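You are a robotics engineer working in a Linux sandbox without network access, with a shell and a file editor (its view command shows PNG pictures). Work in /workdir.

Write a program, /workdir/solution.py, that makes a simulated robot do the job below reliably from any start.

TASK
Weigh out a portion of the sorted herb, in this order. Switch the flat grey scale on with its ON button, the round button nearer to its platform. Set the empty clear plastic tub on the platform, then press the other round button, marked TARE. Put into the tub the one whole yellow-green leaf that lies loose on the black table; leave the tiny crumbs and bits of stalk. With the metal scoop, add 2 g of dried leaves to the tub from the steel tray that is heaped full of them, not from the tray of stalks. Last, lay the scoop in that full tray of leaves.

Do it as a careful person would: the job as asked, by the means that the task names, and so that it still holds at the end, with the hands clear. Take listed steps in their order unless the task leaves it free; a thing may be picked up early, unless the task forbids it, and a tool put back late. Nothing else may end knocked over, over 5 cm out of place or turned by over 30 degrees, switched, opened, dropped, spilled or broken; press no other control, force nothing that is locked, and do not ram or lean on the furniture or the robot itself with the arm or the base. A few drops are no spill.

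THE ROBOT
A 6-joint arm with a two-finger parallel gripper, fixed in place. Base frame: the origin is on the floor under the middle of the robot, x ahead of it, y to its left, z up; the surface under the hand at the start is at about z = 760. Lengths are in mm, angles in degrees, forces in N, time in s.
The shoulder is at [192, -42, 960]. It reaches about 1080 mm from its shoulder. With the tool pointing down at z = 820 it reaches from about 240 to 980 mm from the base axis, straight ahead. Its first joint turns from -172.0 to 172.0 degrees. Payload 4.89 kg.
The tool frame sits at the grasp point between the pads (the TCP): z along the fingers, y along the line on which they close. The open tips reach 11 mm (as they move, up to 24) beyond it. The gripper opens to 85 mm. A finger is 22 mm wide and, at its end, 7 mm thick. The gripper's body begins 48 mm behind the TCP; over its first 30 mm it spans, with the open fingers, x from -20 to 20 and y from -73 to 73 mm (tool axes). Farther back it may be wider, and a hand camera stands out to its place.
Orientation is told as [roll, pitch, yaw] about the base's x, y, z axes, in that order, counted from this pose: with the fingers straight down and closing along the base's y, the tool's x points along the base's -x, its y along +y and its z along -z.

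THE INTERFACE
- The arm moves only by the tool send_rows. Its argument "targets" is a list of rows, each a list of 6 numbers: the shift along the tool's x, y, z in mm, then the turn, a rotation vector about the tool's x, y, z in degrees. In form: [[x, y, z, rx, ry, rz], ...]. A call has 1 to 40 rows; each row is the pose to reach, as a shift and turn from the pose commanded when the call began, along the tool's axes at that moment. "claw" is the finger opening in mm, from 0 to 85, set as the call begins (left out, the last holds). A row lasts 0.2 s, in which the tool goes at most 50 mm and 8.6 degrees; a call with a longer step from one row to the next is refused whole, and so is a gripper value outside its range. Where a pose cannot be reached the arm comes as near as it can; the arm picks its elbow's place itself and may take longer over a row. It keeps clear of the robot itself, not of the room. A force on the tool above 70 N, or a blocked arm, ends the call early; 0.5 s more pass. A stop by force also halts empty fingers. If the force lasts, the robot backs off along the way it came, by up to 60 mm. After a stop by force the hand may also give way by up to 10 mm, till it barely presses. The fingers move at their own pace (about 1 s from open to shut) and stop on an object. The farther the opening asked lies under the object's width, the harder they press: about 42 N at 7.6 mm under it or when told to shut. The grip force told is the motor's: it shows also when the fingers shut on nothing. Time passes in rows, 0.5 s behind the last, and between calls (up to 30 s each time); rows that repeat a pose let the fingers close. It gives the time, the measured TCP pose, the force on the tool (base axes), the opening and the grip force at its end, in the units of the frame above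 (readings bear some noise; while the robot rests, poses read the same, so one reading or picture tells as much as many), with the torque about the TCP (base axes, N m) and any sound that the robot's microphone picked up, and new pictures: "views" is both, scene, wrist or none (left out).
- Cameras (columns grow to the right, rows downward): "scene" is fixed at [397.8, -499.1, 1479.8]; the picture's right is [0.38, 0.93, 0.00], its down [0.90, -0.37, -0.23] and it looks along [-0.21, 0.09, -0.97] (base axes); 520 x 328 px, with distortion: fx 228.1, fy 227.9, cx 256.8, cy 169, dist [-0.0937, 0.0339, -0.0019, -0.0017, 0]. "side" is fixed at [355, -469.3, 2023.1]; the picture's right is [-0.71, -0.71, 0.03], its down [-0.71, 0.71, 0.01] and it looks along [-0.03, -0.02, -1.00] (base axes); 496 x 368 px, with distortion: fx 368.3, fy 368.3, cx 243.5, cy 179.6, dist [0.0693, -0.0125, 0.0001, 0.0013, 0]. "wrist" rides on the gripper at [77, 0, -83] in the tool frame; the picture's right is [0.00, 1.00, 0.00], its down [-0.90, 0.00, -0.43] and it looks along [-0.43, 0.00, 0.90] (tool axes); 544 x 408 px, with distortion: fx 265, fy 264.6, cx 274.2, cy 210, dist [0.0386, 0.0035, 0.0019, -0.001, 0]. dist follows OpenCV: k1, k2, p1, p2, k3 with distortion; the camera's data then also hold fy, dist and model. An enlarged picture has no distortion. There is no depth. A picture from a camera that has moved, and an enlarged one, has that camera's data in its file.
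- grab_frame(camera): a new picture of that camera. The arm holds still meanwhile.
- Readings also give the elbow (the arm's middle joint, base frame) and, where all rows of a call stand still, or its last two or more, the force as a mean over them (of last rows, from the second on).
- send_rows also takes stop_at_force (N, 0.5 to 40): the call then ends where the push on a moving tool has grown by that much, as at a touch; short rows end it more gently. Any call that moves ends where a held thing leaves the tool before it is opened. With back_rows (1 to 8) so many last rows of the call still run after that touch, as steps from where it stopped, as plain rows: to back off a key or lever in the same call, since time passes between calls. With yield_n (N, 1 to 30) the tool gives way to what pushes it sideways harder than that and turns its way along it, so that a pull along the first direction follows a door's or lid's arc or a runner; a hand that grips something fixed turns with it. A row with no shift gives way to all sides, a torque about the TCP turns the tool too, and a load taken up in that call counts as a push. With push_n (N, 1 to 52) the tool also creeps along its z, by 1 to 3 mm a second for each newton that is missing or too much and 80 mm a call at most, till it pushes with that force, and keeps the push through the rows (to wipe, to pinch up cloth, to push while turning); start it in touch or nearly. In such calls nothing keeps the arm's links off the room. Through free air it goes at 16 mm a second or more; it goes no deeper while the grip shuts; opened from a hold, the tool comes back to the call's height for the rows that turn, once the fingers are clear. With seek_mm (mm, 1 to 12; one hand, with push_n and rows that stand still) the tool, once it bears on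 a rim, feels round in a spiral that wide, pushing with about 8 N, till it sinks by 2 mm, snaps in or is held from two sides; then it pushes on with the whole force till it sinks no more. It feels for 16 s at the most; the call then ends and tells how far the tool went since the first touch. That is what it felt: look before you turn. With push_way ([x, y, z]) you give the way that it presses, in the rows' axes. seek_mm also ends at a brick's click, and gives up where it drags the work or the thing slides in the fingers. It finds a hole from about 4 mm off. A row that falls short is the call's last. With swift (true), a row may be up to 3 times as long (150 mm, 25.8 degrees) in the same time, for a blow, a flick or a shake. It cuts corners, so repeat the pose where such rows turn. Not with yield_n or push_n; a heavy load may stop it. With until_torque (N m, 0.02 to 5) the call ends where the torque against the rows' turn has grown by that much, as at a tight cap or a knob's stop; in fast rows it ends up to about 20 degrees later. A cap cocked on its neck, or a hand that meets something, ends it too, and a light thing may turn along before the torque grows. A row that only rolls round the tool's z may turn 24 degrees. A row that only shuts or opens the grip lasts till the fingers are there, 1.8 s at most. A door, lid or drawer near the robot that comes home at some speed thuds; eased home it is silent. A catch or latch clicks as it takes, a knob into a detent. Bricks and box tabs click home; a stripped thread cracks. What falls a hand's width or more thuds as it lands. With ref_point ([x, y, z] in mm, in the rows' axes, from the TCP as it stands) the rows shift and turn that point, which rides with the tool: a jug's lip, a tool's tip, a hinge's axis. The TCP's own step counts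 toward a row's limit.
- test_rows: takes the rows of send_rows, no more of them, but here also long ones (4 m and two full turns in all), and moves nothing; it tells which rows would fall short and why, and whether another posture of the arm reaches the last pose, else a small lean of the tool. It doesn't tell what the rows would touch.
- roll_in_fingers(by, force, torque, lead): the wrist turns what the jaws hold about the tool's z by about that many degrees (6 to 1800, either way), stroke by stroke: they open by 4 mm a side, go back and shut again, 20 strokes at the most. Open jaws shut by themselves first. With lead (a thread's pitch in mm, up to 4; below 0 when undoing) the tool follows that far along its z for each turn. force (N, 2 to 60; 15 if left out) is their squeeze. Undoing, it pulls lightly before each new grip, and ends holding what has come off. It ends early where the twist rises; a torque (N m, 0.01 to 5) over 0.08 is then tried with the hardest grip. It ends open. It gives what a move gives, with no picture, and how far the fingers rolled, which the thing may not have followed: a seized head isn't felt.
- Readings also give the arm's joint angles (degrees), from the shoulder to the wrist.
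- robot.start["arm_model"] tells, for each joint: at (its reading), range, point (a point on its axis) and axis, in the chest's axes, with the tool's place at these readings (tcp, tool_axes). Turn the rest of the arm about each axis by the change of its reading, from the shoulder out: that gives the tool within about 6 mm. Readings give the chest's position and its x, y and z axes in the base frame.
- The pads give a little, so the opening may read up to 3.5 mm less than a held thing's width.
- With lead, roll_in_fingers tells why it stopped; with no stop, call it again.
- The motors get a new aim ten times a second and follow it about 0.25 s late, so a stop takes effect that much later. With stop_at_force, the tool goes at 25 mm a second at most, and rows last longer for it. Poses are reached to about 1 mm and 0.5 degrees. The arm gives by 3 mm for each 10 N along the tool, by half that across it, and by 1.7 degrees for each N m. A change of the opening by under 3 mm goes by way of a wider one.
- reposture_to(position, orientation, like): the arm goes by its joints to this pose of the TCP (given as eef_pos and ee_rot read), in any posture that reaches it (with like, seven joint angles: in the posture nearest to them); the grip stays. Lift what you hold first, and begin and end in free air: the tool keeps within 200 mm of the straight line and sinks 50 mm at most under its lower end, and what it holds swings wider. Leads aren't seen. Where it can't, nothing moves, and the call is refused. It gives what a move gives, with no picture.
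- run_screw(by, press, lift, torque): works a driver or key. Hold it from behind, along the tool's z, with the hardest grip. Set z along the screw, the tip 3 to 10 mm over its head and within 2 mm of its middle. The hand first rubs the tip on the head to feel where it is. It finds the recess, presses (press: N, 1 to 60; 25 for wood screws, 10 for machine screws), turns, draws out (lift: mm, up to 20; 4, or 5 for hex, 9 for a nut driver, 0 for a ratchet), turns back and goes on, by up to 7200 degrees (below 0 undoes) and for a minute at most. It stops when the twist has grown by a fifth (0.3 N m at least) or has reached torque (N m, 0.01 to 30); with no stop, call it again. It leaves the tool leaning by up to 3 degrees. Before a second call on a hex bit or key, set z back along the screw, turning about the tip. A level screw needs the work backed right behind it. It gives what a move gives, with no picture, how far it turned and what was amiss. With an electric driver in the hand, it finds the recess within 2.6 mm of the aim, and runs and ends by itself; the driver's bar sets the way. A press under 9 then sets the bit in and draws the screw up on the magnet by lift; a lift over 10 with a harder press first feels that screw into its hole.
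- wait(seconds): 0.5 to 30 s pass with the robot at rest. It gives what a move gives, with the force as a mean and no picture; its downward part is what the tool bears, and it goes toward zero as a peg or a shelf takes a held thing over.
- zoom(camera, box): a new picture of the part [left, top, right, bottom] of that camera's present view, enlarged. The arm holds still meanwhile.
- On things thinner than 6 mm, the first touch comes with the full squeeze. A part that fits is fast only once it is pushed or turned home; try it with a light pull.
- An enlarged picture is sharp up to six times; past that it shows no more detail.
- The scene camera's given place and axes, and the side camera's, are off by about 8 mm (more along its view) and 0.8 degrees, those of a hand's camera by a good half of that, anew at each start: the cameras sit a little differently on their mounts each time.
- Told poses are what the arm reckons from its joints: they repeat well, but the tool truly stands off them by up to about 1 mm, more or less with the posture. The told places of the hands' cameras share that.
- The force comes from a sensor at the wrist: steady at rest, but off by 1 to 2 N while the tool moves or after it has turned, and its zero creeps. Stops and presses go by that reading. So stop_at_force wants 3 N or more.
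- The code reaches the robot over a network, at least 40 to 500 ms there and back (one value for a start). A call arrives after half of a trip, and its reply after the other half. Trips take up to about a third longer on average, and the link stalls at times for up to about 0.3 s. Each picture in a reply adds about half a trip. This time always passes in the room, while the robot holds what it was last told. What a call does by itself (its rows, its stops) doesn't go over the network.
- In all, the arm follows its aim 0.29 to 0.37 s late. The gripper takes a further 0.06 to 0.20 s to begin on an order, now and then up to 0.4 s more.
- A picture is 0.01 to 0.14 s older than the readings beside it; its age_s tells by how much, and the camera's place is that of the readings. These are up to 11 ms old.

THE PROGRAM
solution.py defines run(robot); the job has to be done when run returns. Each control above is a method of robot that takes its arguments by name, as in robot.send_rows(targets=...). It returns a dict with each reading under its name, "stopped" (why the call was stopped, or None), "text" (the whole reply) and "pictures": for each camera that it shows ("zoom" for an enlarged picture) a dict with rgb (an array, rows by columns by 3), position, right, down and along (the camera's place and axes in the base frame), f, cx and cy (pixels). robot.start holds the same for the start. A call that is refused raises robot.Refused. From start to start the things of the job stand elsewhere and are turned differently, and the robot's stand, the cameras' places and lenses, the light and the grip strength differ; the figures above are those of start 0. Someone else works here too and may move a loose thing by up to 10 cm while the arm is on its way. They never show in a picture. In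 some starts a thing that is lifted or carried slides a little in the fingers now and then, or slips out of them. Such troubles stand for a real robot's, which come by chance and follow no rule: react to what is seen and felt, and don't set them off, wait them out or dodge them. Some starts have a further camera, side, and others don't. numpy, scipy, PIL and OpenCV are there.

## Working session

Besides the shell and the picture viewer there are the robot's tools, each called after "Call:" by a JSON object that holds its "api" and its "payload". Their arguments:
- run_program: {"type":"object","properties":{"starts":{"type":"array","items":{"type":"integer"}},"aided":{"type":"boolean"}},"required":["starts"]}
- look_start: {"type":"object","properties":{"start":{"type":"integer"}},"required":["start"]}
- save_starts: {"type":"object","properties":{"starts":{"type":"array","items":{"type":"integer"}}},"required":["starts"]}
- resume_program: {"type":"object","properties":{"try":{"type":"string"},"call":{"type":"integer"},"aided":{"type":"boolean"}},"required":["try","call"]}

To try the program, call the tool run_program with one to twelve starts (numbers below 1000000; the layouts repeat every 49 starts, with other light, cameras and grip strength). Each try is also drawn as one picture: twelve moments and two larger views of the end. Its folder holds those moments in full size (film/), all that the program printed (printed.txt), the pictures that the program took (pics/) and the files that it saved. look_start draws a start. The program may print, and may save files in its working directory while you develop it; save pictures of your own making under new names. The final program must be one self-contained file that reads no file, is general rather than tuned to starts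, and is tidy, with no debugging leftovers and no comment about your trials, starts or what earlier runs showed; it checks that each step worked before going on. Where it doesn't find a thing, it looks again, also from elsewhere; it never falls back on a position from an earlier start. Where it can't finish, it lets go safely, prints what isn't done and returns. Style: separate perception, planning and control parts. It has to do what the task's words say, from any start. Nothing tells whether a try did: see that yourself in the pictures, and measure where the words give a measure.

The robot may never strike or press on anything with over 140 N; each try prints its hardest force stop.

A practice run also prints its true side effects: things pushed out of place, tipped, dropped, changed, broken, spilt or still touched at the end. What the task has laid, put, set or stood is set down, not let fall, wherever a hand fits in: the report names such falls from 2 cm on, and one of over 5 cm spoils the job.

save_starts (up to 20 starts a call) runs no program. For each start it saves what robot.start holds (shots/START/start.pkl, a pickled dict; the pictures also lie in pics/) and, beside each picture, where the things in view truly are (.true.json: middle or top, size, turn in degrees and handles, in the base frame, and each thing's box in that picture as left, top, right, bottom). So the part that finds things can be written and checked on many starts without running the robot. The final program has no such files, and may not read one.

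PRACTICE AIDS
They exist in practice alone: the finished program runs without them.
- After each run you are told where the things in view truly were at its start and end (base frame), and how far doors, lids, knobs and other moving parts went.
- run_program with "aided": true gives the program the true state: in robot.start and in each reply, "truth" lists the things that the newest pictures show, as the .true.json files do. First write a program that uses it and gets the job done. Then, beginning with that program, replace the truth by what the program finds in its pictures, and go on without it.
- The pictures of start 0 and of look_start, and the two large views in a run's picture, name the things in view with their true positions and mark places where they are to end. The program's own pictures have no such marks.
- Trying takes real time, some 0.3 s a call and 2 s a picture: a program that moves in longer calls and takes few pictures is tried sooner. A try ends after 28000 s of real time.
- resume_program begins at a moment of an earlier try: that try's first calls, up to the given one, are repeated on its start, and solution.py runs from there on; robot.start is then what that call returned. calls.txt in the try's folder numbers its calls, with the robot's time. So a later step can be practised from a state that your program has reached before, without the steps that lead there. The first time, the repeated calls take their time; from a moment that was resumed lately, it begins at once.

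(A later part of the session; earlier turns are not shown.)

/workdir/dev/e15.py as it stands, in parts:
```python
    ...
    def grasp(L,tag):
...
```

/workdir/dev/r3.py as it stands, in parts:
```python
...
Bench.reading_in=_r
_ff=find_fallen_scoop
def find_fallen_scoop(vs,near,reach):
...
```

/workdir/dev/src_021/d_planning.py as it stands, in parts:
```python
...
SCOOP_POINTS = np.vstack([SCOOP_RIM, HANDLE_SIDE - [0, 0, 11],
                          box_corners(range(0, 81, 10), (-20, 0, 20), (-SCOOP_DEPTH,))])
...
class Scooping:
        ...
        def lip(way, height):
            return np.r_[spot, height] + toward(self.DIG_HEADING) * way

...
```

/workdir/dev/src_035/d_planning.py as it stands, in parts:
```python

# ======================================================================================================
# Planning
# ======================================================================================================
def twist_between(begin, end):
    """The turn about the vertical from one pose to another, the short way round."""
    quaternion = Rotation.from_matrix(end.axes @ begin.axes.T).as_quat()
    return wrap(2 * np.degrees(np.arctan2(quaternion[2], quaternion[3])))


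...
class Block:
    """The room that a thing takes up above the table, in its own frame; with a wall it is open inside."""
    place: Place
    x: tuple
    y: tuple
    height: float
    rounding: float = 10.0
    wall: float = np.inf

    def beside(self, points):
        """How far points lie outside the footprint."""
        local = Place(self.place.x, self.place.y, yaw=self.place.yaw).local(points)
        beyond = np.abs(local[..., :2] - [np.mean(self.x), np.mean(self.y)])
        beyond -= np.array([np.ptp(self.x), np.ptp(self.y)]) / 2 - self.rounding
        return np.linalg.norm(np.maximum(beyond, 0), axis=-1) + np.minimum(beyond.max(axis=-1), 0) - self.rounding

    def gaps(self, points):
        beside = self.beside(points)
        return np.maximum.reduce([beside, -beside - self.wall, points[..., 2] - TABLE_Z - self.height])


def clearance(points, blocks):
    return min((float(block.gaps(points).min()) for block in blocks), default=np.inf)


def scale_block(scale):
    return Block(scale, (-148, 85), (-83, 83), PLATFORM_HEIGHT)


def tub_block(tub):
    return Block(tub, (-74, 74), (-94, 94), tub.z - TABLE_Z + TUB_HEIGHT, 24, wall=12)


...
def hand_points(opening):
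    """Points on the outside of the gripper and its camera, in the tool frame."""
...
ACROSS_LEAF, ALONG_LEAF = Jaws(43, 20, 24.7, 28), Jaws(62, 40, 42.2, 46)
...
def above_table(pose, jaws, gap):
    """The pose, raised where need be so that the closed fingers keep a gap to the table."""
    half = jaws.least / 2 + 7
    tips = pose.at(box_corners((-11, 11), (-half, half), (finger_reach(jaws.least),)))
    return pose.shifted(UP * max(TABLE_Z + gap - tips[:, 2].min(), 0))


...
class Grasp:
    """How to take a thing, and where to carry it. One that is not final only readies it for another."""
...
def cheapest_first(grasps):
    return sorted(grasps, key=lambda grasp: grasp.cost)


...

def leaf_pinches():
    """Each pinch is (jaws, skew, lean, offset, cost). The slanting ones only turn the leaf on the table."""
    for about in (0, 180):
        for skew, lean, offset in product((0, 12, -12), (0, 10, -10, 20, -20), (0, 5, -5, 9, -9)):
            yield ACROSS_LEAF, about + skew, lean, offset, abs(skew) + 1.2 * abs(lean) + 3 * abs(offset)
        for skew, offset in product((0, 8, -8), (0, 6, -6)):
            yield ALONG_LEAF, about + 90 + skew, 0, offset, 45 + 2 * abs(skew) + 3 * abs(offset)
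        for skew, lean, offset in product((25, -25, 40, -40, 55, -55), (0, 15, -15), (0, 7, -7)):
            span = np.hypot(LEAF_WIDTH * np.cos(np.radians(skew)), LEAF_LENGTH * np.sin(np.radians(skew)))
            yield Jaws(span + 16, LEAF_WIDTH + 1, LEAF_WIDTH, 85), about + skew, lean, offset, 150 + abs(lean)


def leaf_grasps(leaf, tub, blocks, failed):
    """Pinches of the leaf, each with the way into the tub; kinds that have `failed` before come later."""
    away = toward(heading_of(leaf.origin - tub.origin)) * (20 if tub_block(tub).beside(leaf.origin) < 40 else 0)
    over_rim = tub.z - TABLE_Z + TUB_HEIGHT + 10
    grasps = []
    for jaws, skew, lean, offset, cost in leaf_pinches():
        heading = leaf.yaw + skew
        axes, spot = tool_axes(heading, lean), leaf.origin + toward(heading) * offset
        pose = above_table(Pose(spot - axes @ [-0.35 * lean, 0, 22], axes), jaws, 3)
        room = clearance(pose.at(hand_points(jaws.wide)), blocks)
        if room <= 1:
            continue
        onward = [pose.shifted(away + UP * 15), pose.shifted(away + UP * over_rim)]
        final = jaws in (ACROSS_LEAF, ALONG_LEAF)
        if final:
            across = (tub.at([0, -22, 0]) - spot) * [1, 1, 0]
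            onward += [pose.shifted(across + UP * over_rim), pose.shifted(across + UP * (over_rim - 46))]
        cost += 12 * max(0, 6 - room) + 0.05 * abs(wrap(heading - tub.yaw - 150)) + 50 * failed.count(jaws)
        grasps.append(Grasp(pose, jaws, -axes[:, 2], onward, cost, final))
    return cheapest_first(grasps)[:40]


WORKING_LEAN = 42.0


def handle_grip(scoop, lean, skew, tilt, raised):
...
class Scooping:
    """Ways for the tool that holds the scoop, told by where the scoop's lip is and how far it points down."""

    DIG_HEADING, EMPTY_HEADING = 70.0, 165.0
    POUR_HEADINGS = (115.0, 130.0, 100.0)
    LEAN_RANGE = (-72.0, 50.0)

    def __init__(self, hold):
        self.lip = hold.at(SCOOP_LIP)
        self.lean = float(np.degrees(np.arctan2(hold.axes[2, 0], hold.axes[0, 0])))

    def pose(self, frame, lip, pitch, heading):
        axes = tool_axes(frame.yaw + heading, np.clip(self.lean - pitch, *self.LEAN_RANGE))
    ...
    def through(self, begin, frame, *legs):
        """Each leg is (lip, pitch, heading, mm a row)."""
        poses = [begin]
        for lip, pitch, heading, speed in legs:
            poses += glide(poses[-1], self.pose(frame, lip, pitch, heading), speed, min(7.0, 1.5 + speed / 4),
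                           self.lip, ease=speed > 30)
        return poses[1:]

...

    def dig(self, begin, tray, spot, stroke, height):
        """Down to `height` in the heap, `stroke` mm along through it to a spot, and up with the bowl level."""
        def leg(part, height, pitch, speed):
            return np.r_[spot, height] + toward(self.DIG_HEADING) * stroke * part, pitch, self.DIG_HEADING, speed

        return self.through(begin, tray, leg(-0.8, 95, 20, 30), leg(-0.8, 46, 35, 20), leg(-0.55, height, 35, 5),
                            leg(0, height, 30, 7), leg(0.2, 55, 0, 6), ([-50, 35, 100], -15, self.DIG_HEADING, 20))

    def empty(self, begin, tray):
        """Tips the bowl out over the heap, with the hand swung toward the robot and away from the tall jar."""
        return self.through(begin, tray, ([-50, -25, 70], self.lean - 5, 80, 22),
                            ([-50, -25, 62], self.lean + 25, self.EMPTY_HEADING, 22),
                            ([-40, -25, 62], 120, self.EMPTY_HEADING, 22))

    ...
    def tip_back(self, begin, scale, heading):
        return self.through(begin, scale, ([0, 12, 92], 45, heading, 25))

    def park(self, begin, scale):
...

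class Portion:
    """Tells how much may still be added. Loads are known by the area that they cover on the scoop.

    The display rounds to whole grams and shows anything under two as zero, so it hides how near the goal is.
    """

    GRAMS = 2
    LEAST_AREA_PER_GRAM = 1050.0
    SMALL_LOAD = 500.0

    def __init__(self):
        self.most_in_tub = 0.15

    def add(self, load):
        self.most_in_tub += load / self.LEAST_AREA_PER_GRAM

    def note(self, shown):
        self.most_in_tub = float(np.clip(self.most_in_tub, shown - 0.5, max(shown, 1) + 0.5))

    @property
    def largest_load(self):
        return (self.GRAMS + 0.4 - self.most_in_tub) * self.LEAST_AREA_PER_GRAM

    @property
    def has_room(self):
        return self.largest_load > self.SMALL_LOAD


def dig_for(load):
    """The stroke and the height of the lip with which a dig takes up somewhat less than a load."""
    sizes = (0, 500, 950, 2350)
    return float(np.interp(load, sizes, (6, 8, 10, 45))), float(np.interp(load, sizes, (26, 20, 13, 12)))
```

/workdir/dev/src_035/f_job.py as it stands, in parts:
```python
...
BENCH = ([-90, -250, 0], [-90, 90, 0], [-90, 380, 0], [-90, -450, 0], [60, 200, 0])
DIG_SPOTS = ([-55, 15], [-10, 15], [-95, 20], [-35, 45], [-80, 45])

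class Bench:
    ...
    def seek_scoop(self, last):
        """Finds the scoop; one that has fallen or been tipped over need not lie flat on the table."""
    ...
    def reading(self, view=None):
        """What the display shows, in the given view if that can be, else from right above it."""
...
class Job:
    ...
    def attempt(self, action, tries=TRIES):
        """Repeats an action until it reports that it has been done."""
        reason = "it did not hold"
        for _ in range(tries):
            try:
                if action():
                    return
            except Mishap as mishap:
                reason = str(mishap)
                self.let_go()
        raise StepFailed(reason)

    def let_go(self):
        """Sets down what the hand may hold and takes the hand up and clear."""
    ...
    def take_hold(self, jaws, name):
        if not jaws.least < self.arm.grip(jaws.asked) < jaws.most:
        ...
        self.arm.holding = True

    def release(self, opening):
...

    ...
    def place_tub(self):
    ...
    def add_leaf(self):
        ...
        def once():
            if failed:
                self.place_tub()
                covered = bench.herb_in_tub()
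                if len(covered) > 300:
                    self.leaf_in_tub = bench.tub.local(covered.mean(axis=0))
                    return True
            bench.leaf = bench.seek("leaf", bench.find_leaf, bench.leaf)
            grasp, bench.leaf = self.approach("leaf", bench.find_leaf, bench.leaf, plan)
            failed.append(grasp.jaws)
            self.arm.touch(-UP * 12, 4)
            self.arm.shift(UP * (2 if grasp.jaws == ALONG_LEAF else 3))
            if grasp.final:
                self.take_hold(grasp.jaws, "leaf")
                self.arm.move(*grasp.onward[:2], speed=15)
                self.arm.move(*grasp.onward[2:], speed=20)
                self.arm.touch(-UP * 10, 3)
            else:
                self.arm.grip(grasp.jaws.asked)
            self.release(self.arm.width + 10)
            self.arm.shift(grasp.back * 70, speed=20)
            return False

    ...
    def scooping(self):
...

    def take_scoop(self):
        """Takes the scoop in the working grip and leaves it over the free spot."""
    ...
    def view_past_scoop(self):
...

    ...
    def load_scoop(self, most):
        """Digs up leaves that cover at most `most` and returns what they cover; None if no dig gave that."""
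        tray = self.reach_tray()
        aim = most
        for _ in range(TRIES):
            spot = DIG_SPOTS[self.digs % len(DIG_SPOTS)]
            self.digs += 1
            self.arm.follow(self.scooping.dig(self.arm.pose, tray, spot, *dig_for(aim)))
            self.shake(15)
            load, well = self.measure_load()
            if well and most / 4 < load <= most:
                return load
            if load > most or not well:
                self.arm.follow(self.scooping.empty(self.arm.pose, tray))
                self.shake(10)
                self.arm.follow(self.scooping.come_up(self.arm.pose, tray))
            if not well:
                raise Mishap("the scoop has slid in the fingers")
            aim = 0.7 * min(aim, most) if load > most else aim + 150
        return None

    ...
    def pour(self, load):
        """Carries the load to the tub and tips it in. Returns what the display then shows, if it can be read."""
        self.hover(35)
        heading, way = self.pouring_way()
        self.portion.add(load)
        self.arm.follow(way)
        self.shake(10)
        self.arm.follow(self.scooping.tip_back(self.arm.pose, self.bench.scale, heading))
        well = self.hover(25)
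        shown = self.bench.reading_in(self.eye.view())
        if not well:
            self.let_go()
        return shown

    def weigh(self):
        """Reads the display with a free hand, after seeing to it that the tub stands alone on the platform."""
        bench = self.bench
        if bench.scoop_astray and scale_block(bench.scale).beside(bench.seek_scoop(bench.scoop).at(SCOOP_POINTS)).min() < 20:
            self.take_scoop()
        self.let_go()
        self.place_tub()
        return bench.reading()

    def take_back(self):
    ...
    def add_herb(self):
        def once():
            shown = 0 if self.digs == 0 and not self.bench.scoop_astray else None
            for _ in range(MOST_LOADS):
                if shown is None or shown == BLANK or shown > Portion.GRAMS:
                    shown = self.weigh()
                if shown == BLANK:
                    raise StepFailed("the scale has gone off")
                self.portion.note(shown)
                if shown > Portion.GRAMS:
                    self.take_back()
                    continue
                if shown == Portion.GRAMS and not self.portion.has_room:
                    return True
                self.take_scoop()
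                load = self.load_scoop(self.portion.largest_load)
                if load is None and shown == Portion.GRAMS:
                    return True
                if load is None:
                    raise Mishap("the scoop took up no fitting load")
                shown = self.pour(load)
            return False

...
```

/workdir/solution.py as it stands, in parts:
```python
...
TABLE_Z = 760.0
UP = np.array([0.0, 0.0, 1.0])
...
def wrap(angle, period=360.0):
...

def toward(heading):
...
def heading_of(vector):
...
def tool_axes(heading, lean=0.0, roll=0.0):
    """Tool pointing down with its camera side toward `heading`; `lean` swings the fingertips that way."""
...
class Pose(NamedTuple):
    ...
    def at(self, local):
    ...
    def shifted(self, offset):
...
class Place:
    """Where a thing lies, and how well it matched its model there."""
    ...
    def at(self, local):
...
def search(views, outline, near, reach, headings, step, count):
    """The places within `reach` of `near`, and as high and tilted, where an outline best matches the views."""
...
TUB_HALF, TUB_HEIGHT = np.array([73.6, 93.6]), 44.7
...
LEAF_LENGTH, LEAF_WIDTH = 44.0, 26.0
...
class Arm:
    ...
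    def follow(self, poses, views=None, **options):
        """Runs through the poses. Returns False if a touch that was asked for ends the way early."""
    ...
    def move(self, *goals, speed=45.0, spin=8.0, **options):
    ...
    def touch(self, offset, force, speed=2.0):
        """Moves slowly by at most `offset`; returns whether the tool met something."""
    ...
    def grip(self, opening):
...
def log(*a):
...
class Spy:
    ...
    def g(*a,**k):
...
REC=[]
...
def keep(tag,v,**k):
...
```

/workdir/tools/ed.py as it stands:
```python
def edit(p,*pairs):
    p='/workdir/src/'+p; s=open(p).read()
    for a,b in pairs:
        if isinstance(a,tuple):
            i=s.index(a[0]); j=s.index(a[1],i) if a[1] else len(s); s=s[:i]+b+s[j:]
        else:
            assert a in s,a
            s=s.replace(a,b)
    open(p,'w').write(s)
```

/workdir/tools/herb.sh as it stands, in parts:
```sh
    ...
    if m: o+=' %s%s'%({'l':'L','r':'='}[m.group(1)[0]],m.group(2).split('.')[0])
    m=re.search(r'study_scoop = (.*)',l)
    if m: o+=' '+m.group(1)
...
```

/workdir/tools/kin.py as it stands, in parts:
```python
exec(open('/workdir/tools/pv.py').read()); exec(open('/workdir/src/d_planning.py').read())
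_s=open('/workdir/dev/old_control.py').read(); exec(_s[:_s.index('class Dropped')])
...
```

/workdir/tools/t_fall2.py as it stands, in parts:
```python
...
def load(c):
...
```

View /workdir/view/a.png

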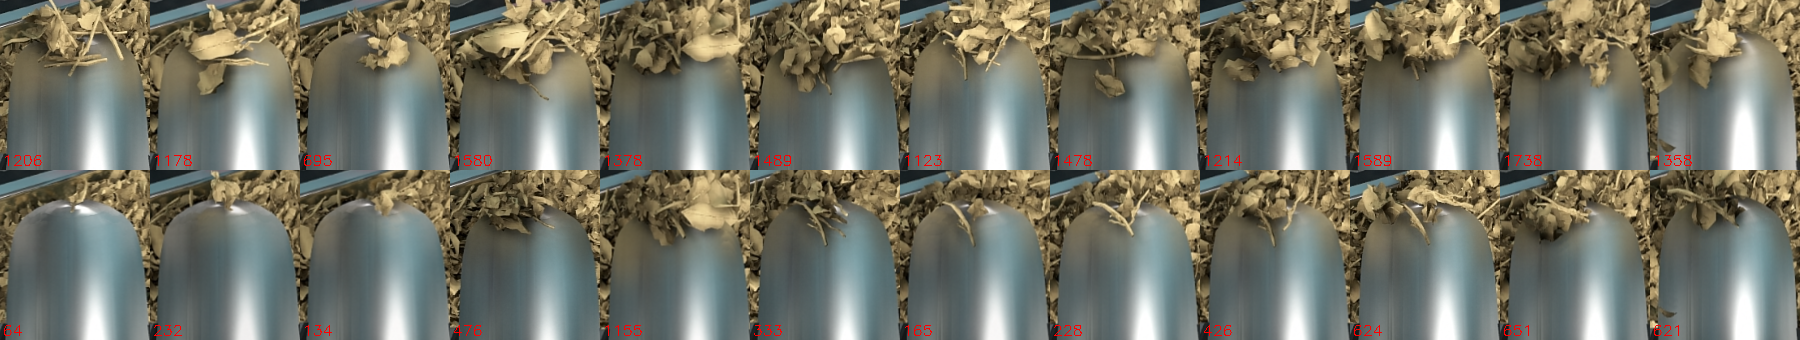

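```bash
cd /workdir && python3 - <<'E'
exec(open('/workdir/tools/ed.py').read())
edit('d_planning.py',
(("def leaf_pinches():","WORKING_LEAN = 42.0"),'''def leaf_pinches():
    """Each pinch is (jaws, skew, lean, offset, cost). A slanting one turns the leaf and grips it or drives it on."""
    for lean, offset in product((0, 8, -8, 15, -15), (0, 4, -4, 8, -8)):
        cost = 0.25 * lean ** 2 + 3 * abs(offset)
        for skew in (0, 12, -12):
            yield ACROSS_LEAF, skew, lean, offset, cost + abs(skew)
        for skew in (0, 8, -8):
            yield ALONG_LEAF, 90 + skew, lean, offset, cost + 45 + 2 * abs(skew)
        for skew in (25, -25, 40, -40, 55, -55, 70, -70):
            span = np.hypot(LEAF_WIDTH * np.cos(np.radians(skew)), LEAF_LENGTH * np.sin(np.radians(skew)))
            yield ACROSS_LEAF._replace(wide=span + 16, most=46), skew, lean, offset, cost + 60 + abs(skew)


def leaf_grasps(leaf, tub, blocks, failed):
    """Pinches of the leaf, each with the way into the tub. Those like a `failed` pose come later, and so do
    those that would squeeze the leaf toward the tub."""
    outward = toward(heading_of(leaf.origin - tub.origin)) * (tub_block(tub).beside(leaf.origin) < 50)
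    over_rim = tub.z - TABLE_Z + TUB_HEIGHT + 7
    grasps = []
    for (jaws, skew, lean, offset, cost), about in product(leaf_pinches(), (0, 180)):
        heading = leaf.yaw + about + skew
        axes, spot = tool_axes(heading, lean), leaf.origin + toward(heading) * offset
        pose = above_table(Pose(spot - axes @ [-0.35 * lean, 0, 22], axes), jaws, 3)
        room = clearance(pose.at(hand_points(jaws.wide)), blocks)
        if room <= 1:
            continue
        across = (tub.at([0, -22, 0]) - spot) * [1, 1, 0]
        onward = [pose.shifted(25 * outward + UP * 12), pose.shifted(25 * outward + UP * over_rim),
                  pose.shifted(across + UP * over_rim), pose.shifted(across + UP * (over_rim - 43))]
        cost += (12 * max(0, 5 - room) + 4 * max(0, (spot - leaf.origin) @ outward)
                 + 0.05 * abs(wrap(heading - tub.yaw - 150))
                 + 50 * sum(abs(wrap(twist_between(pose, other), 180)) < 14 for other in failed))
        grasps.append(Grasp(pose, jaws, -axes[:, 2], onward, cost))
    return cheapest_first(grasps)[:40]


'''),
(("    def dig(self, begin, tray, spot, stroke, height):","    def empty("),'''    def dig(self, begin, tray, spot, height):
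        """Slices along the blade down to `height` at a spot of the heap, and comes up with the bowl level.

        Leaves that are pressed under the lip, or pushed far by it, stay hooked on it.
        """
        def leg(along, level, pitch, speed):
            return np.r_[spot, level] + toward(self.DIG_HEADING) * along, pitch, self.DIG_HEADING, speed

        entry = -4 - (46 - height) / np.tan(np.radians(self.DIG_PITCH))
        return self.through(begin, tray, leg(entry, 80, 22, 30), leg(entry, 46, self.DIG_PITCH, 20),
                            leg(-4, height, self.DIG_PITCH, 6), leg(0, height, self.DIG_PITCH - 3, 7),
                            leg(8, 55, 0, 6), ([-50, 35, 100], -15, self.DIG_HEADING, 20))

'''),
("    DIG_HEADING, EMPTY_HEADING = 70.0, 165.0\n","    DIG_PITCH = 34.0\n    DIG_HEADING, EMPTY_HEADING = 70.0, 165.0\n"),
('''        return self.through(begin, scale, ([0, 12, 92], 45, heading, 25))
''','''        """Half way back up and to the tub's near end, where the camera looks down past the lip."""
        return self.through(begin, scale, ([0, 0, 88], 60, heading, 25),
                            (UP * 88 - toward(heading) * 50, 40, heading, 20))
'''),
(("class Portion:","# ======================================================================================================\n# Control"),'''class Portion:
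    """Tells how much may still be added, from the areas that leaves cover on the scoop and in the tub.

    The display rounds to whole grams and shows anything under two as zero, so it hides how near the goal is.
    """

    GRAMS = 2
    WHOLE_LEAF_MASS, WHOLE_LEAF_AREA = 0.15, 640.0
    LEAST_LOAD_PER_GRAM, LEAST_COVER_PER_GRAM = 1050.0, 1500.0
    SMALL_LOAD = 500.0

    def __init__(self):
        self.most_in_tub = self.WHOLE_LEAF_MASS

    def add(self, load):
        self.most_in_tub += load / self.LEAST_LOAD_PER_GRAM

    def note(self, shown, covered):
        """Takes in what the display shows and, unless that belies it, the covered area of the tub's floor."""
        seen = self.WHOLE_LEAF_MASS + (covered - self.WHOLE_LEAF_AREA) / self.LEAST_COVER_PER_GRAM
        most = min(self.most_in_tub, seen) if seen > max(shown - 0.7, 0) else self.most_in_tub
        self.most_in_tub = float(np.clip(most, shown - 0.5, max(shown, 1) + 0.5))

    @property
    def largest_load(self):
        return (self.GRAMS + 0.4 - self.most_in_tub) * self.LEAST_LOAD_PER_GRAM

    @property
    def has_room(self):
        return self.largest_load > self.SMALL_LOAD


def dig_height(load):
    """The height of the lip with which a dig takes up somewhat less than a load."""
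    return float(np.interp(load, (0, 500, 950, 1500), (30, 25, 19, 13)))


'''))
edit('f_job.py',
("DIG_SPOTS = ([-55, 15], [-10, 15], [-95, 20], [-35, 45], [-80, 45])","DIG_SPOTS = ([-55, 45], [-5, 45], [-95, 45], [-30, 30], [-75, 30], [20, 35])"),
("            failed.append(grasp.jaws)\n","            failed.append(grasp.pose)\n"),
(("            if grasp.final:\n                self.take_hold(grasp.jaws, \"leaf\")","            self.release(self.arm.width + 10)"),'''            swung_round = grasp.jaws == ALONG_LEAF and self.arm.grip(ALONG_LEAF.asked) < ALONG_LEAF.least
            self.take_hold(ACROSS_LEAF._replace(most=46) if swung_round else grasp.jaws, "leaf")
            self.arm.move(*grasp.onward[:2], speed=15)
            self.arm.move(*grasp.onward[2:], speed=20)
            self.arm.touch(-UP * 10, 3)
'''),
("*dig_for(aim)","dig_height(aim)"),
("aim + 150","aim + 250"),
('''Returns what the display then shows, if it can be read."""''','''Returns what the display then shows, if it can be read,
        and the area that leaves cover in the tub."""'''),
('''        self.arm.follow(self.scooping.tip_back(self.arm.pose, self.bench.scale, heading))
''','''        self.arm.follow(self.scooping.tip_back(self.arm.pose, self.bench.scale, heading), views="wrist")
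        covered = len(herb_in_tub(self.view_past_scoop(), self.bench.tub, self.bench.grey))
'''),
('''            self.let_go()
        return shown
''','''            self.let_go()
        return shown, covered
'''),
('''        """Reads the display with a free hand, after seeing to it that the tub stands alone on the platform."""
        bench = self.bench
        if bench.scoop_astray and scale_block(bench.scale).beside(bench.seek_scoop(bench.scoop).at(SCOOP_POINTS)).min() < 20:
            self.take_scoop()
        self.let_go()
        self.place_tub()
        return bench.reading()
''','''        """Takes the same two readings with a free hand, once the tub stands alone on the platform."""
        bench = self.bench
        if bench.scoop_astray:
            scoop = bench.seek_scoop(bench.scoop)
            if scale_block(bench.scale).beside(scoop.at(SCOOP_POINTS)).min() < 20:
                self.take_scoop()
        self.let_go()
        self.place_tub()
        return bench.reading(), len(bench.herb_in_tub())
'''),
("            shown = 0 if self.digs == 0 and not self.bench.scoop_astray else None\n","            shown, covered = 0 if self.digs == 0 and not self.bench.scoop_astray else None, np.inf\n"),
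("shown = self.weigh()","shown, covered = self.weigh()"),
("self.portion.note(shown)","self.portion.note(shown, covered)"),
("shown = self.pour(load)","shown, covered = self.pour(load)"),
)
s=open('dev/r3.py').read()
s=s.replace("_ff=find_fallen_scoop","""_hi=herb_in_tub
def herb_in_tub(v,t,g):
    p=_hi(v,t,g)
    if JOB[0].hold: keep(f'tub{len(REC)}',v,tub=t,grey=g); SUM.append(f'[{len(p)-638}]')
    log('covered',len(p)-638); return p
_ff=find_fallen_scoop""")
open('dev/r3.py','w').write(s)
s=open('tools/herb.sh').read()
s=s.replace("    m=re.search(r'study_scoop","    if l.startswith('covered'): o+=' [%s]'%l.split()[1]\n    m=re.search(r'study_scoop")
open('tools/herb.sh','w').write(s)
E
./build.sh; cat > tools/t_leafroom.py <<'E'
exec(open('/workdir/solution.py').read())
import time
sc=Place(0,0); tub=Place(0,0,781); bl=[scale_block(sc),tub_block(tub)]
for x,y0,dx,dy in ((-55,83,0,1),(0,83,0,1),(-120,83,0,1),(85,0,1,0),(-148,0,-1,0)):
  for gap in (0,8,20):
    o=''
    for yaw in range(0,180,20):
        a=np.radians(yaw-(0 if dy else 90)); d=gap+np.hypot(22*np.sin(a),13*np.cos(a))
        L=Place(x+dx*d,y0+dy*d,760,yaw); t=time.time(); g=leaf_grasps(L,tub,bl,[]); t=time.time()-t
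        if g:
            e=Rotation.from_matrix(g[0].pose.axes).as_euler('xyz',degrees=True); o+=' %4.0f/%3.0f/%-3.0f'%(wrap(e[2]-yaw,180),e[1],g[0].cost)
        else: o+='     ----    '
    print('%5d %3d'%(x,gap),o)
print(t)
E
python3 tools/t_leafroom.py
```

```text
1807 solution.py
  -55   0      ----         ----         ----         ----       12/ 10/61    -0/ 10/47   -12/ 10/83      ----         ----    
  -55   8      ----         ----       55/ 15/175   40/  0/152   12/  0/30    -0/  0/18     0/  0/37   -12/  0/98   -55/ 15/208
  -55  20   -90/  0/66   -90/  0/62    82/  0/80    12/ 10/46    12/  0/15    -0/  0/2      0/  0/2    -12/  0/29   -12/ 10/107
    0   0      ----         ----         ----         ----       12/ 10/76   -12/ 10/76      ----         ----         ----    
    0   8      ----         ----       55/ 15/214   25/ 15/176   12/  0/42    -0/ 10/42   -25/ 15/176  -55/ 15/215     ----    
    0  20   -90/  0/66    82/  0/140   55/  0/153   12/ 10/44    12/  0/15    -0/ 10/14   -12/ 10/42   -40/  0/152  -82/  0/141
 -120   0      ----       82/  0/97    55/ 15/168   12/ 20/126   12/ 10/41    -0/  0/18   -12/  0/29   -12/-20/120  -55/  0/164
 -120   8   -82/  0/82    82/  0/63    82/  0/92    12/ 20/65    12/ 10/27    -0/  0/2    -12/  0/14   -12/  0/54   -55/  0/152
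 -120  20   -82/  0/64   -90/  0/47    -0/ 10/31    -0/  0/21     0/  0/4     -0/  0/2      0/  0/2    -12/  0/14   -12/  0/61 
   85   0     0/  0/2    -12/  0/20   -40/  0/152  -55/  0/152  -82/  0/80    82/  0/81    55/  0/151   40/  0/152   12/  0/19 
   85   8     0/  0/2    -12/  0/14   -12/-10/54   -55/  0/152  -82/  0/62    82/  0/63    55/  0/151   12/-10/51    12/  0/13 
   85  20     0/  0/2      0/  0/2    -12/  0/15   -12/-20/64   -90/  0/46   -90/  0/47    12/-20/61    12/  0/12     0/  0/0  
 -148   0     0/  0/2    -12/  0/20   -12/-20/101  -55/  0/152  -82/  0/80    82/  0/81    55/  0/151   12/-20/98    12/  0/19 
 -148   8     0/  0/2      0/  0/4    -12/  0/37   -82/  0/119  -82/  0/62    82/  0/63    82/  0/121   12/  0/34     0/  0/2  
 -148  20     0/  0/2      0/  0/2     -0/  0/5    -12/  0/32   -90/  0/46   -90/  0/47    12/  0/29     0/  0/2      0/  0/0  
0.40479063987731934Traceback (most recent call last):
  File "<stdin>", line 2, in <module>
  File "<string>", line 5, in edit
ValueError: substring not found
```

```bash
cd /workdir && python3 - <<'E'
exec(open('/workdir/tools/ed.py').read())
edit('d_planning.py',
(("def leaf_pinches():","WORKING_LEAN = 42.0"),'''def leaf_pinches():
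    """Each pinch is (jaws, skew, lean, offset, cost). A slanting one turns the leaf and grips it or drives it on."""
    for lean, offset in product((0, 8, -8, 15, -15), (0, 4, -4, 8, -8)):
        cost = 0.25 * lean ** 2 + 3 * abs(offset)
        for skew in (0, 12, -12):
            yield ACROSS_LEAF, skew, lean, offset, cost + abs(skew)
        for skew in (0, 8, -8):
            yield ALONG_LEAF, 90 + skew, lean, offset, cost + 45 + 2 * abs(skew)
        for skew in (25, -25, 40, -40, 55, -55, 70, -70):
            span = np.hypot(LEAF_WIDTH * np.cos(np.radians(skew)), LEAF_LENGTH * np.sin(np.radians(skew)))
            yield ACROSS_LEAF._replace(wide=span + 16, most=46), skew, lean, offset, cost + 60 + abs(skew)


def leaf_grasps(leaf, tub, blocks, failed):
    """Pinches of the leaf, each with the way into the tub. Those like a `failed` pose come later, and so do
    those that would squeeze the leaf toward the tub."""
    outward = toward(heading_of(leaf.origin - tub.origin)) * (tub_block(tub).beside(leaf.origin) < 50)
    over_rim = tub.z - TABLE_Z + TUB_HEIGHT + 7
    grasps = []
    for (jaws, skew, lean, offset, cost), about in product(leaf_pinches(), (0, 180)):
        heading = leaf.yaw + about + skew
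        axes, spot = tool_axes(heading, lean), leaf.origin + toward(heading) * offset
        pose = above_table(Pose(spot - axes @ [-0.35 * lean, 0, 22], axes), jaws, 3)
        room = clearance(pose.at(hand_points(jaws.wide)), blocks)
        if room <= 1:
            continue
        across = (tub.at([0, -22, 0]) - spot) * [1, 1, 0]
        onward = [pose.shifted(25 * outward + UP * 12), pose.shifted(25 * outward + UP * over_rim),
                  pose.shifted(across + UP * over_rim), pose.shifted(across + UP * (over_rim - 43))]
        cost += (12 * max(0, 5 - room) + 4 * max(0, (spot - leaf.origin) @ outward)
                 + 0.05 * abs(wrap(heading - tub.yaw - 150))
                 + 50 * sum(abs(wrap(twist_between(pose, other), 180)) < 14 for other in failed))
        grasps.append(Grasp(pose, jaws, -axes[:, 2], onward, cost))
    return cheapest_first(grasps)[:40]


'''),
(("    def dig(self, begin, tray, spot, stroke, height):","    def empty("),'''    def dig(self, begin, tray, spot, height):
        """Slices along the blade down to `height` at a spot of the heap, and comes up with the bowl level.

        Leaves that are pressed under the lip, or pushed far by it, stay hooked on it.
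        """
        def leg(along, level, pitch, speed):
            return np.r_[spot, level] + toward(self.DIG_HEADING) * along, pitch, self.DIG_HEADING, speed

        entry = -4 - (46 - height) / np.tan(np.radians(self.DIG_PITCH))
        return self.through(begin, tray, leg(entry, 80, 22, 30), leg(entry, 46, self.DIG_PITCH, 20),
                            leg(-4, height, self.DIG_PITCH, 6), leg(0, height, self.DIG_PITCH - 3, 7),
                            leg(8, 55, 0, 6), ([-50, 35, 100], -15, self.DIG_HEADING, 20))

'''),
("    DIG_HEADING, EMPTY_HEADING = 70.0, 165.0\n","    DIG_PITCH = 34.0\n    DIG_HEADING, EMPTY_HEADING = 70.0, 165.0\n"),
('''        return self.through(begin, scale, ([0, 12, 92], 45, heading, 25))
''','''        """Half way back up and to the tub's near end, where the camera looks down past the lip."""
        return self.through(begin, scale, ([0, 0, 88], 60, heading, 25),
                            (UP * 88 - toward(heading) * 50, 40, heading, 20))
'''),
(("class Portion:",None),'''class Portion:
    """Tells how much may still be added, from the areas that leaves cover on the scoop and in the tub.

    The display rounds to whole grams and shows anything under two as zero, so it hides how near the goal is.
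    """

    GRAMS = 2
    WHOLE_LEAF_MASS, WHOLE_LEAF_AREA = 0.15, 640.0
    LEAST_LOAD_PER_GRAM, LEAST_COVER_PER_GRAM = 1050.0, 1500.0
    SMALL_LOAD = 500.0

    def __init__(self):
        self.most_in_tub = self.WHOLE_LEAF_MASS

    def add(self, load):
        self.most_in_tub += load / self.LEAST_LOAD_PER_GRAM

    def note(self, shown, covered):
        """Takes in what the display shows and, unless that belies it, the covered area of the tub's floor."""
        seen = self.WHOLE_LEAF_MASS + (covered - self.WHOLE_LEAF_AREA) / self.LEAST_COVER_PER_GRAM
        most = min(self.most_in_tub, seen) if seen > max(shown - 0.7, 0) else self.most_in_tub
        self.most_in_tub = float(np.clip(most, shown - 0.5, max(shown, 1) + 0.5))

    @property
    def largest_load(self):
        return (self.GRAMS + 0.4 - self.most_in_tub) * self.LEAST_LOAD_PER_GRAM

    @property
    def has_room(self):
        return self.largest_load > self.SMALL_LOAD


def dig_height(load):
    """The height of the lip with which a dig takes up somewhat less than a load."""
    return float(np.interp(load, (0, 500, 950, 1500), (30, 25, 19, 13)))
'''))
edit('f_job.py',
("DIG_SPOTS = ([-55, 15], [-10, 15], [-95, 20], [-35, 45], [-80, 45])","DIG_SPOTS = ([-55, 45], [-5, 45], [-95, 45], [-30, 30], [-75, 30], [20, 35])"),
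("            failed.append(grasp.jaws)\n","            failed.append(grasp.pose)\n"),
(("            if grasp.final:\n                self.take_hold(grasp.jaws, \"leaf\")","            self.release(self.arm.width + 10)"),'''            swung_round = grasp.jaws == ALONG_LEAF and self.arm.grip(ALONG_LEAF.asked) < ALONG_LEAF.least
            self.take_hold(ACROSS_LEAF._replace(most=46) if swung_round else grasp.jaws, "leaf")
            self.arm.move(*grasp.onward[:2], speed=15)
            self.arm.move(*grasp.onward[2:], speed=20)
            self.arm.touch(-UP * 10, 3)
'''),
("*dig_for(aim)","dig_height(aim)"),
("aim + 150","aim + 250"),
('''Returns what the display then shows, if it can be read."""''','''Returns what the display then shows, if it can be read,
        and the area that leaves cover in the tub."""'''),
('''        self.arm.follow(self.scooping.tip_back(self.arm.pose, self.bench.scale, heading))
''','''        self.arm.follow(self.scooping.tip_back(self.arm.pose, self.bench.scale, heading), views="wrist")
        covered = len(herb_in_tub(self.view_past_scoop(), self.bench.tub, self.bench.grey))
'''),
('''            self.let_go()
        return shown
''','''            self.let_go()
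        return shown, covered
'''),
('''        """Reads the display with a free hand, after seeing to it that the tub stands alone on the platform."""
        bench = self.bench
        if bench.scoop_astray and scale_block(bench.scale).beside(bench.seek_scoop(bench.scoop).at(SCOOP_POINTS)).min() < 20:
            self.take_scoop()
        self.let_go()
        self.place_tub()
        return bench.reading()
''','''        """Takes the same two readings with a free hand, once the tub stands alone on the platform."""
        bench = self.bench
        if bench.scoop_astray:
            scoop = bench.seek_scoop(bench.scoop)
            if scale_block(bench.scale).beside(scoop.at(SCOOP_POINTS)).min() < 20:
                self.take_scoop()
        self.let_go()
        self.place_tub()
        return bench.reading(), len(bench.herb_in_tub())
'''),
("            shown = 0 if self.digs == 0 and not self.bench.scoop_astray else None\n","            shown, covered = 0 if self.digs == 0 and not self.bench.scoop_astray else None, np.inf\n"),
("shown = self.weigh()","shown, covered = self.weigh()"),
("self.portion.note(shown)","self.portion.note(shown, covered)"),
("shown = self.pour(load)","shown, covered = self.pour(load)"),
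)
s=open('dev/r3.py').read()
s=s.replace("_ff=find_fallen_scoop","""_hi=herb_in_tub
def herb_in_tub(v,t,g):
    p=_hi(v,t,g)
    if JOB[0].hold: keep(f'tub{len(REC)}',v,tub=t,grey=g); SUM.append(f'[{len(p)-638}]')
    log('covered',len(p)-638); return p
_ff=find_fallen_scoop""")
open('dev/r3.py','w').write(s)
s=open('tools/herb.sh').read()
s=s.replace("    m=re.search(r'study_scoop","    if l.startswith('covered'): o+=' [%s]'%l.split()[1]\n    m=re.search(r'study_scoop")
open('tools/herb.sh','w').write(s)
E
./build.sh; python3 tools/t_leafroom.py
```

```text
1822 solution.py
  -55   0      ----         ----         ----       40/  8/190   12/  8/84    -0/  8/73   -12/  8/108     ----         ----    
  -55   8   -90/  8/128  -90/  8/134   55/  8/164   40/  8/136   12/  8/31    -0/  8/18     0/  8/55   -12/  8/130  -55/  8/188
  -55  20   -90/  0/59   -90/  0/50    82/  0/77    12/  8/71    12/  0/15    -0/  0/2      0/  0/2    -12/  8/31   -55/  0/117
    0   0      ----         ----         ----         ----       12/  8/101  -12/  8/101     ----         ----         ----    
    0   8   -90/  8/131   70/  8/205   55/  8/190   25/  8/144   12/  8/45   -12/  8/45   -25/  8/143  -55/  8/190  -70/  8/205
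    0  20   -90/  0/59    82/  8/125   55/  0/126   12/  8/75    12/  0/15   -12/  0/15   -12/  8/73   -55/  0/126  -82/  8/126
 -120   0   -82/  8/110  -90/  0/85    82/ -8/139   40/  0/114   12/  0/40    -0/  0/6    -12/  0/26   -25/  0/121  -55/  0/141
 -120   8   -82/  0/76   -90/  0/59    82/  0/86    -0/  0/62    12/  0/17    -0/  0/2      0/  0/14   -12/  0/51   -55/  0/117
 -120  20   -90/  0/55   -90/  0/47     0/  8/25    -0/  0/9      0/  0/4     -0/  0/2      0/  0/2      0/  0/12   -12/  0/52 
   85   0     0/  0/2    -12/  0/14   -40/  0/102  -55/  0/145  -82/  0/99    82/  0/99    55/  0/144   40/  0/102   12/  0/13 
   85   8     0/  0/2    -12/  0/14   -12/ -8/70   -55/  0/117  -82/  0/62    82/  0/63    55/  0/116   12/ -8/68    12/  0/13 
   85  20     0/  0/2      0/  0/2    -12/  0/15   -82/  0/61   -90/  0/46   -90/  0/47    82/  0/64    12/  0/12     0/  0/0  
 -148   0     0/  0/2    -12/  0/14   -40/  0/102  -55/  0/129  -82/  0/83    82/  0/83    55/  0/128   40/  0/102   12/  0/13 
 -148   8     0/  0/2      0/  0/2    -12/  0/33   -82/  0/100  -90/  0/58   -90/  0/59    82/  0/102   12/  0/30     0/  0/0  
 -148  20     0/  0/2      0/  0/2     -0/  0/4    -12/  0/28   -90/  0/46   -90/  0/47    12/  0/25     0/  0/0      0/  0/0  
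0.9169511795043945
```

```bash
cd /workdir && python3 - <<'E'
exec(open('/workdir/tools/ed.py').read())
edit('d_planning.py',
("    wall: float = np.inf\n","    wall: float = np.inf\n    taper: float = 0.0\n"),
('''        beside = self.beside(points)
        return np.maximum.reduce([beside, -beside - self.wall, points[..., 2] - TABLE_Z - self.height])
''','''        above = points[..., 2] - TABLE_Z - self.height
        beside = self.beside(points) - self.taper * np.minimum(above, 0)
        return np.maximum.reduce([beside, -beside - self.wall, above])
'''),
("24, wall=12)","24, wall=7, taper=0.3)"))
E
./build.sh; python3 tools/t_leafroom.py | head -6; ./build.sh aid2 r3
```

```text
1824 solution.py
  -55   0   -90/ 15/178   70/ 15/254   55/  8/207   40/  8/173   12/  8/72    -0/  8/61   -12/  8/86   -40/  8/193  -70/ 15/254
  -55   8   -90/  8/116   82/  8/120   55/  8/155   40/  8/118   12/  8/31    -0/  8/18   -12/  8/30   -12/  0/114  -55/  8/175
  -55  20   -90/  0/55   -90/  0/47    82/  0/77    12/  8/61    12/  0/15    -0/  0/2      0/  0/2    -12/  8/29   -12/  8/110
    0   0   -90/ 15/182   70/ 15/258   55/ 15/256   25/  8/199   12/  8/87   -12/  8/87   -25/  8/199  -55/ 15/256  -70/ 15/258
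    0   8   -90/  8/120   70/  8/190   55/  8/187   25/  8/132   12/  8/31   -12/  8/31   -25/  8/132  -55/  8/188  -70/  8/190
    0  20   -90/  0/55    82/  8/107   40/  8/120   12/  8/64    12/  0/15   -12/  0/15   -12/  8/62   -40/  8/118  -82/  8/108
1910 solution.py
```

```bash
cd /workdir && grep -n -B14 -A8 "out of reach" runs/035_start9/log.txt | grep -v "no:" | cut -c1-330 | tail -24
```

```text
252-798s #349 p144   follow_scoop = P(138,-759,60 y42 p6 r2 s0.57)
253-802s #350 p145   follow_scoop = P(138,-759,60 y42 p6 r2 s0.61)
254-   stop: stopped in row 5: the force on the tool changed by as much as was asked; the commanded pos [146.3, -753.2, 822.6] [-0.6, 0.2, 0.7]
255-805s #351 p146   follow_scoop = None
256-807s #352 > study_scoop
258-816s #362 p152   find_fallen_scoop = P(146,-765,59 y43 p6 r15 s0.59)
260-830s #372 p158   find_fallen_scoop = P(146,-765,59 y43 p6 r15 s0.66)
261-830s #372 p158   study_scoop = P(146,-765,59 y43 p6 r15 s0.66)
262-842s #375 p159   follow_scoop = P(145,-765,59 y43 p6 r15 s0.60)
263-845s #376 p160   follow_scoop = P(146,-765,59 y43 p6 r15 s0.57)
264-   stop: stopped in row 5: the force on the tool changed by as much as was asked; the commanded pos [152.9, -756.6, 832.0] [-0.1, -0.1, -0.7]
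265-848s #377 p161   follow_scoop = None
266:   REACH , 0.0, 1.1, 41.0, 76.5, 41.5] elbow: [13.0, -410.0, 1060.2] out of reach, approached as far as the arm can: row 4 (row 4: joint 3 at its end (1 is at the shoulder); short by 10.0 mm and 0.0 degrees) j [-97.5, 76.3, 0.0, 1.1, 41.0, 76.5, 41.5]
267:MISHAP a pose was out of reach
268:849s #378 close_in raised FellShort('a pose was out of reach')
269-849s #378 > let_go
270-851s #379 p161   grip = 85.20
271-852s #380 > study_scoop
275-861s #392 p167   find_fallen_scoop = P(141,-755,61 y44 p9 r-13 s0.57)
```

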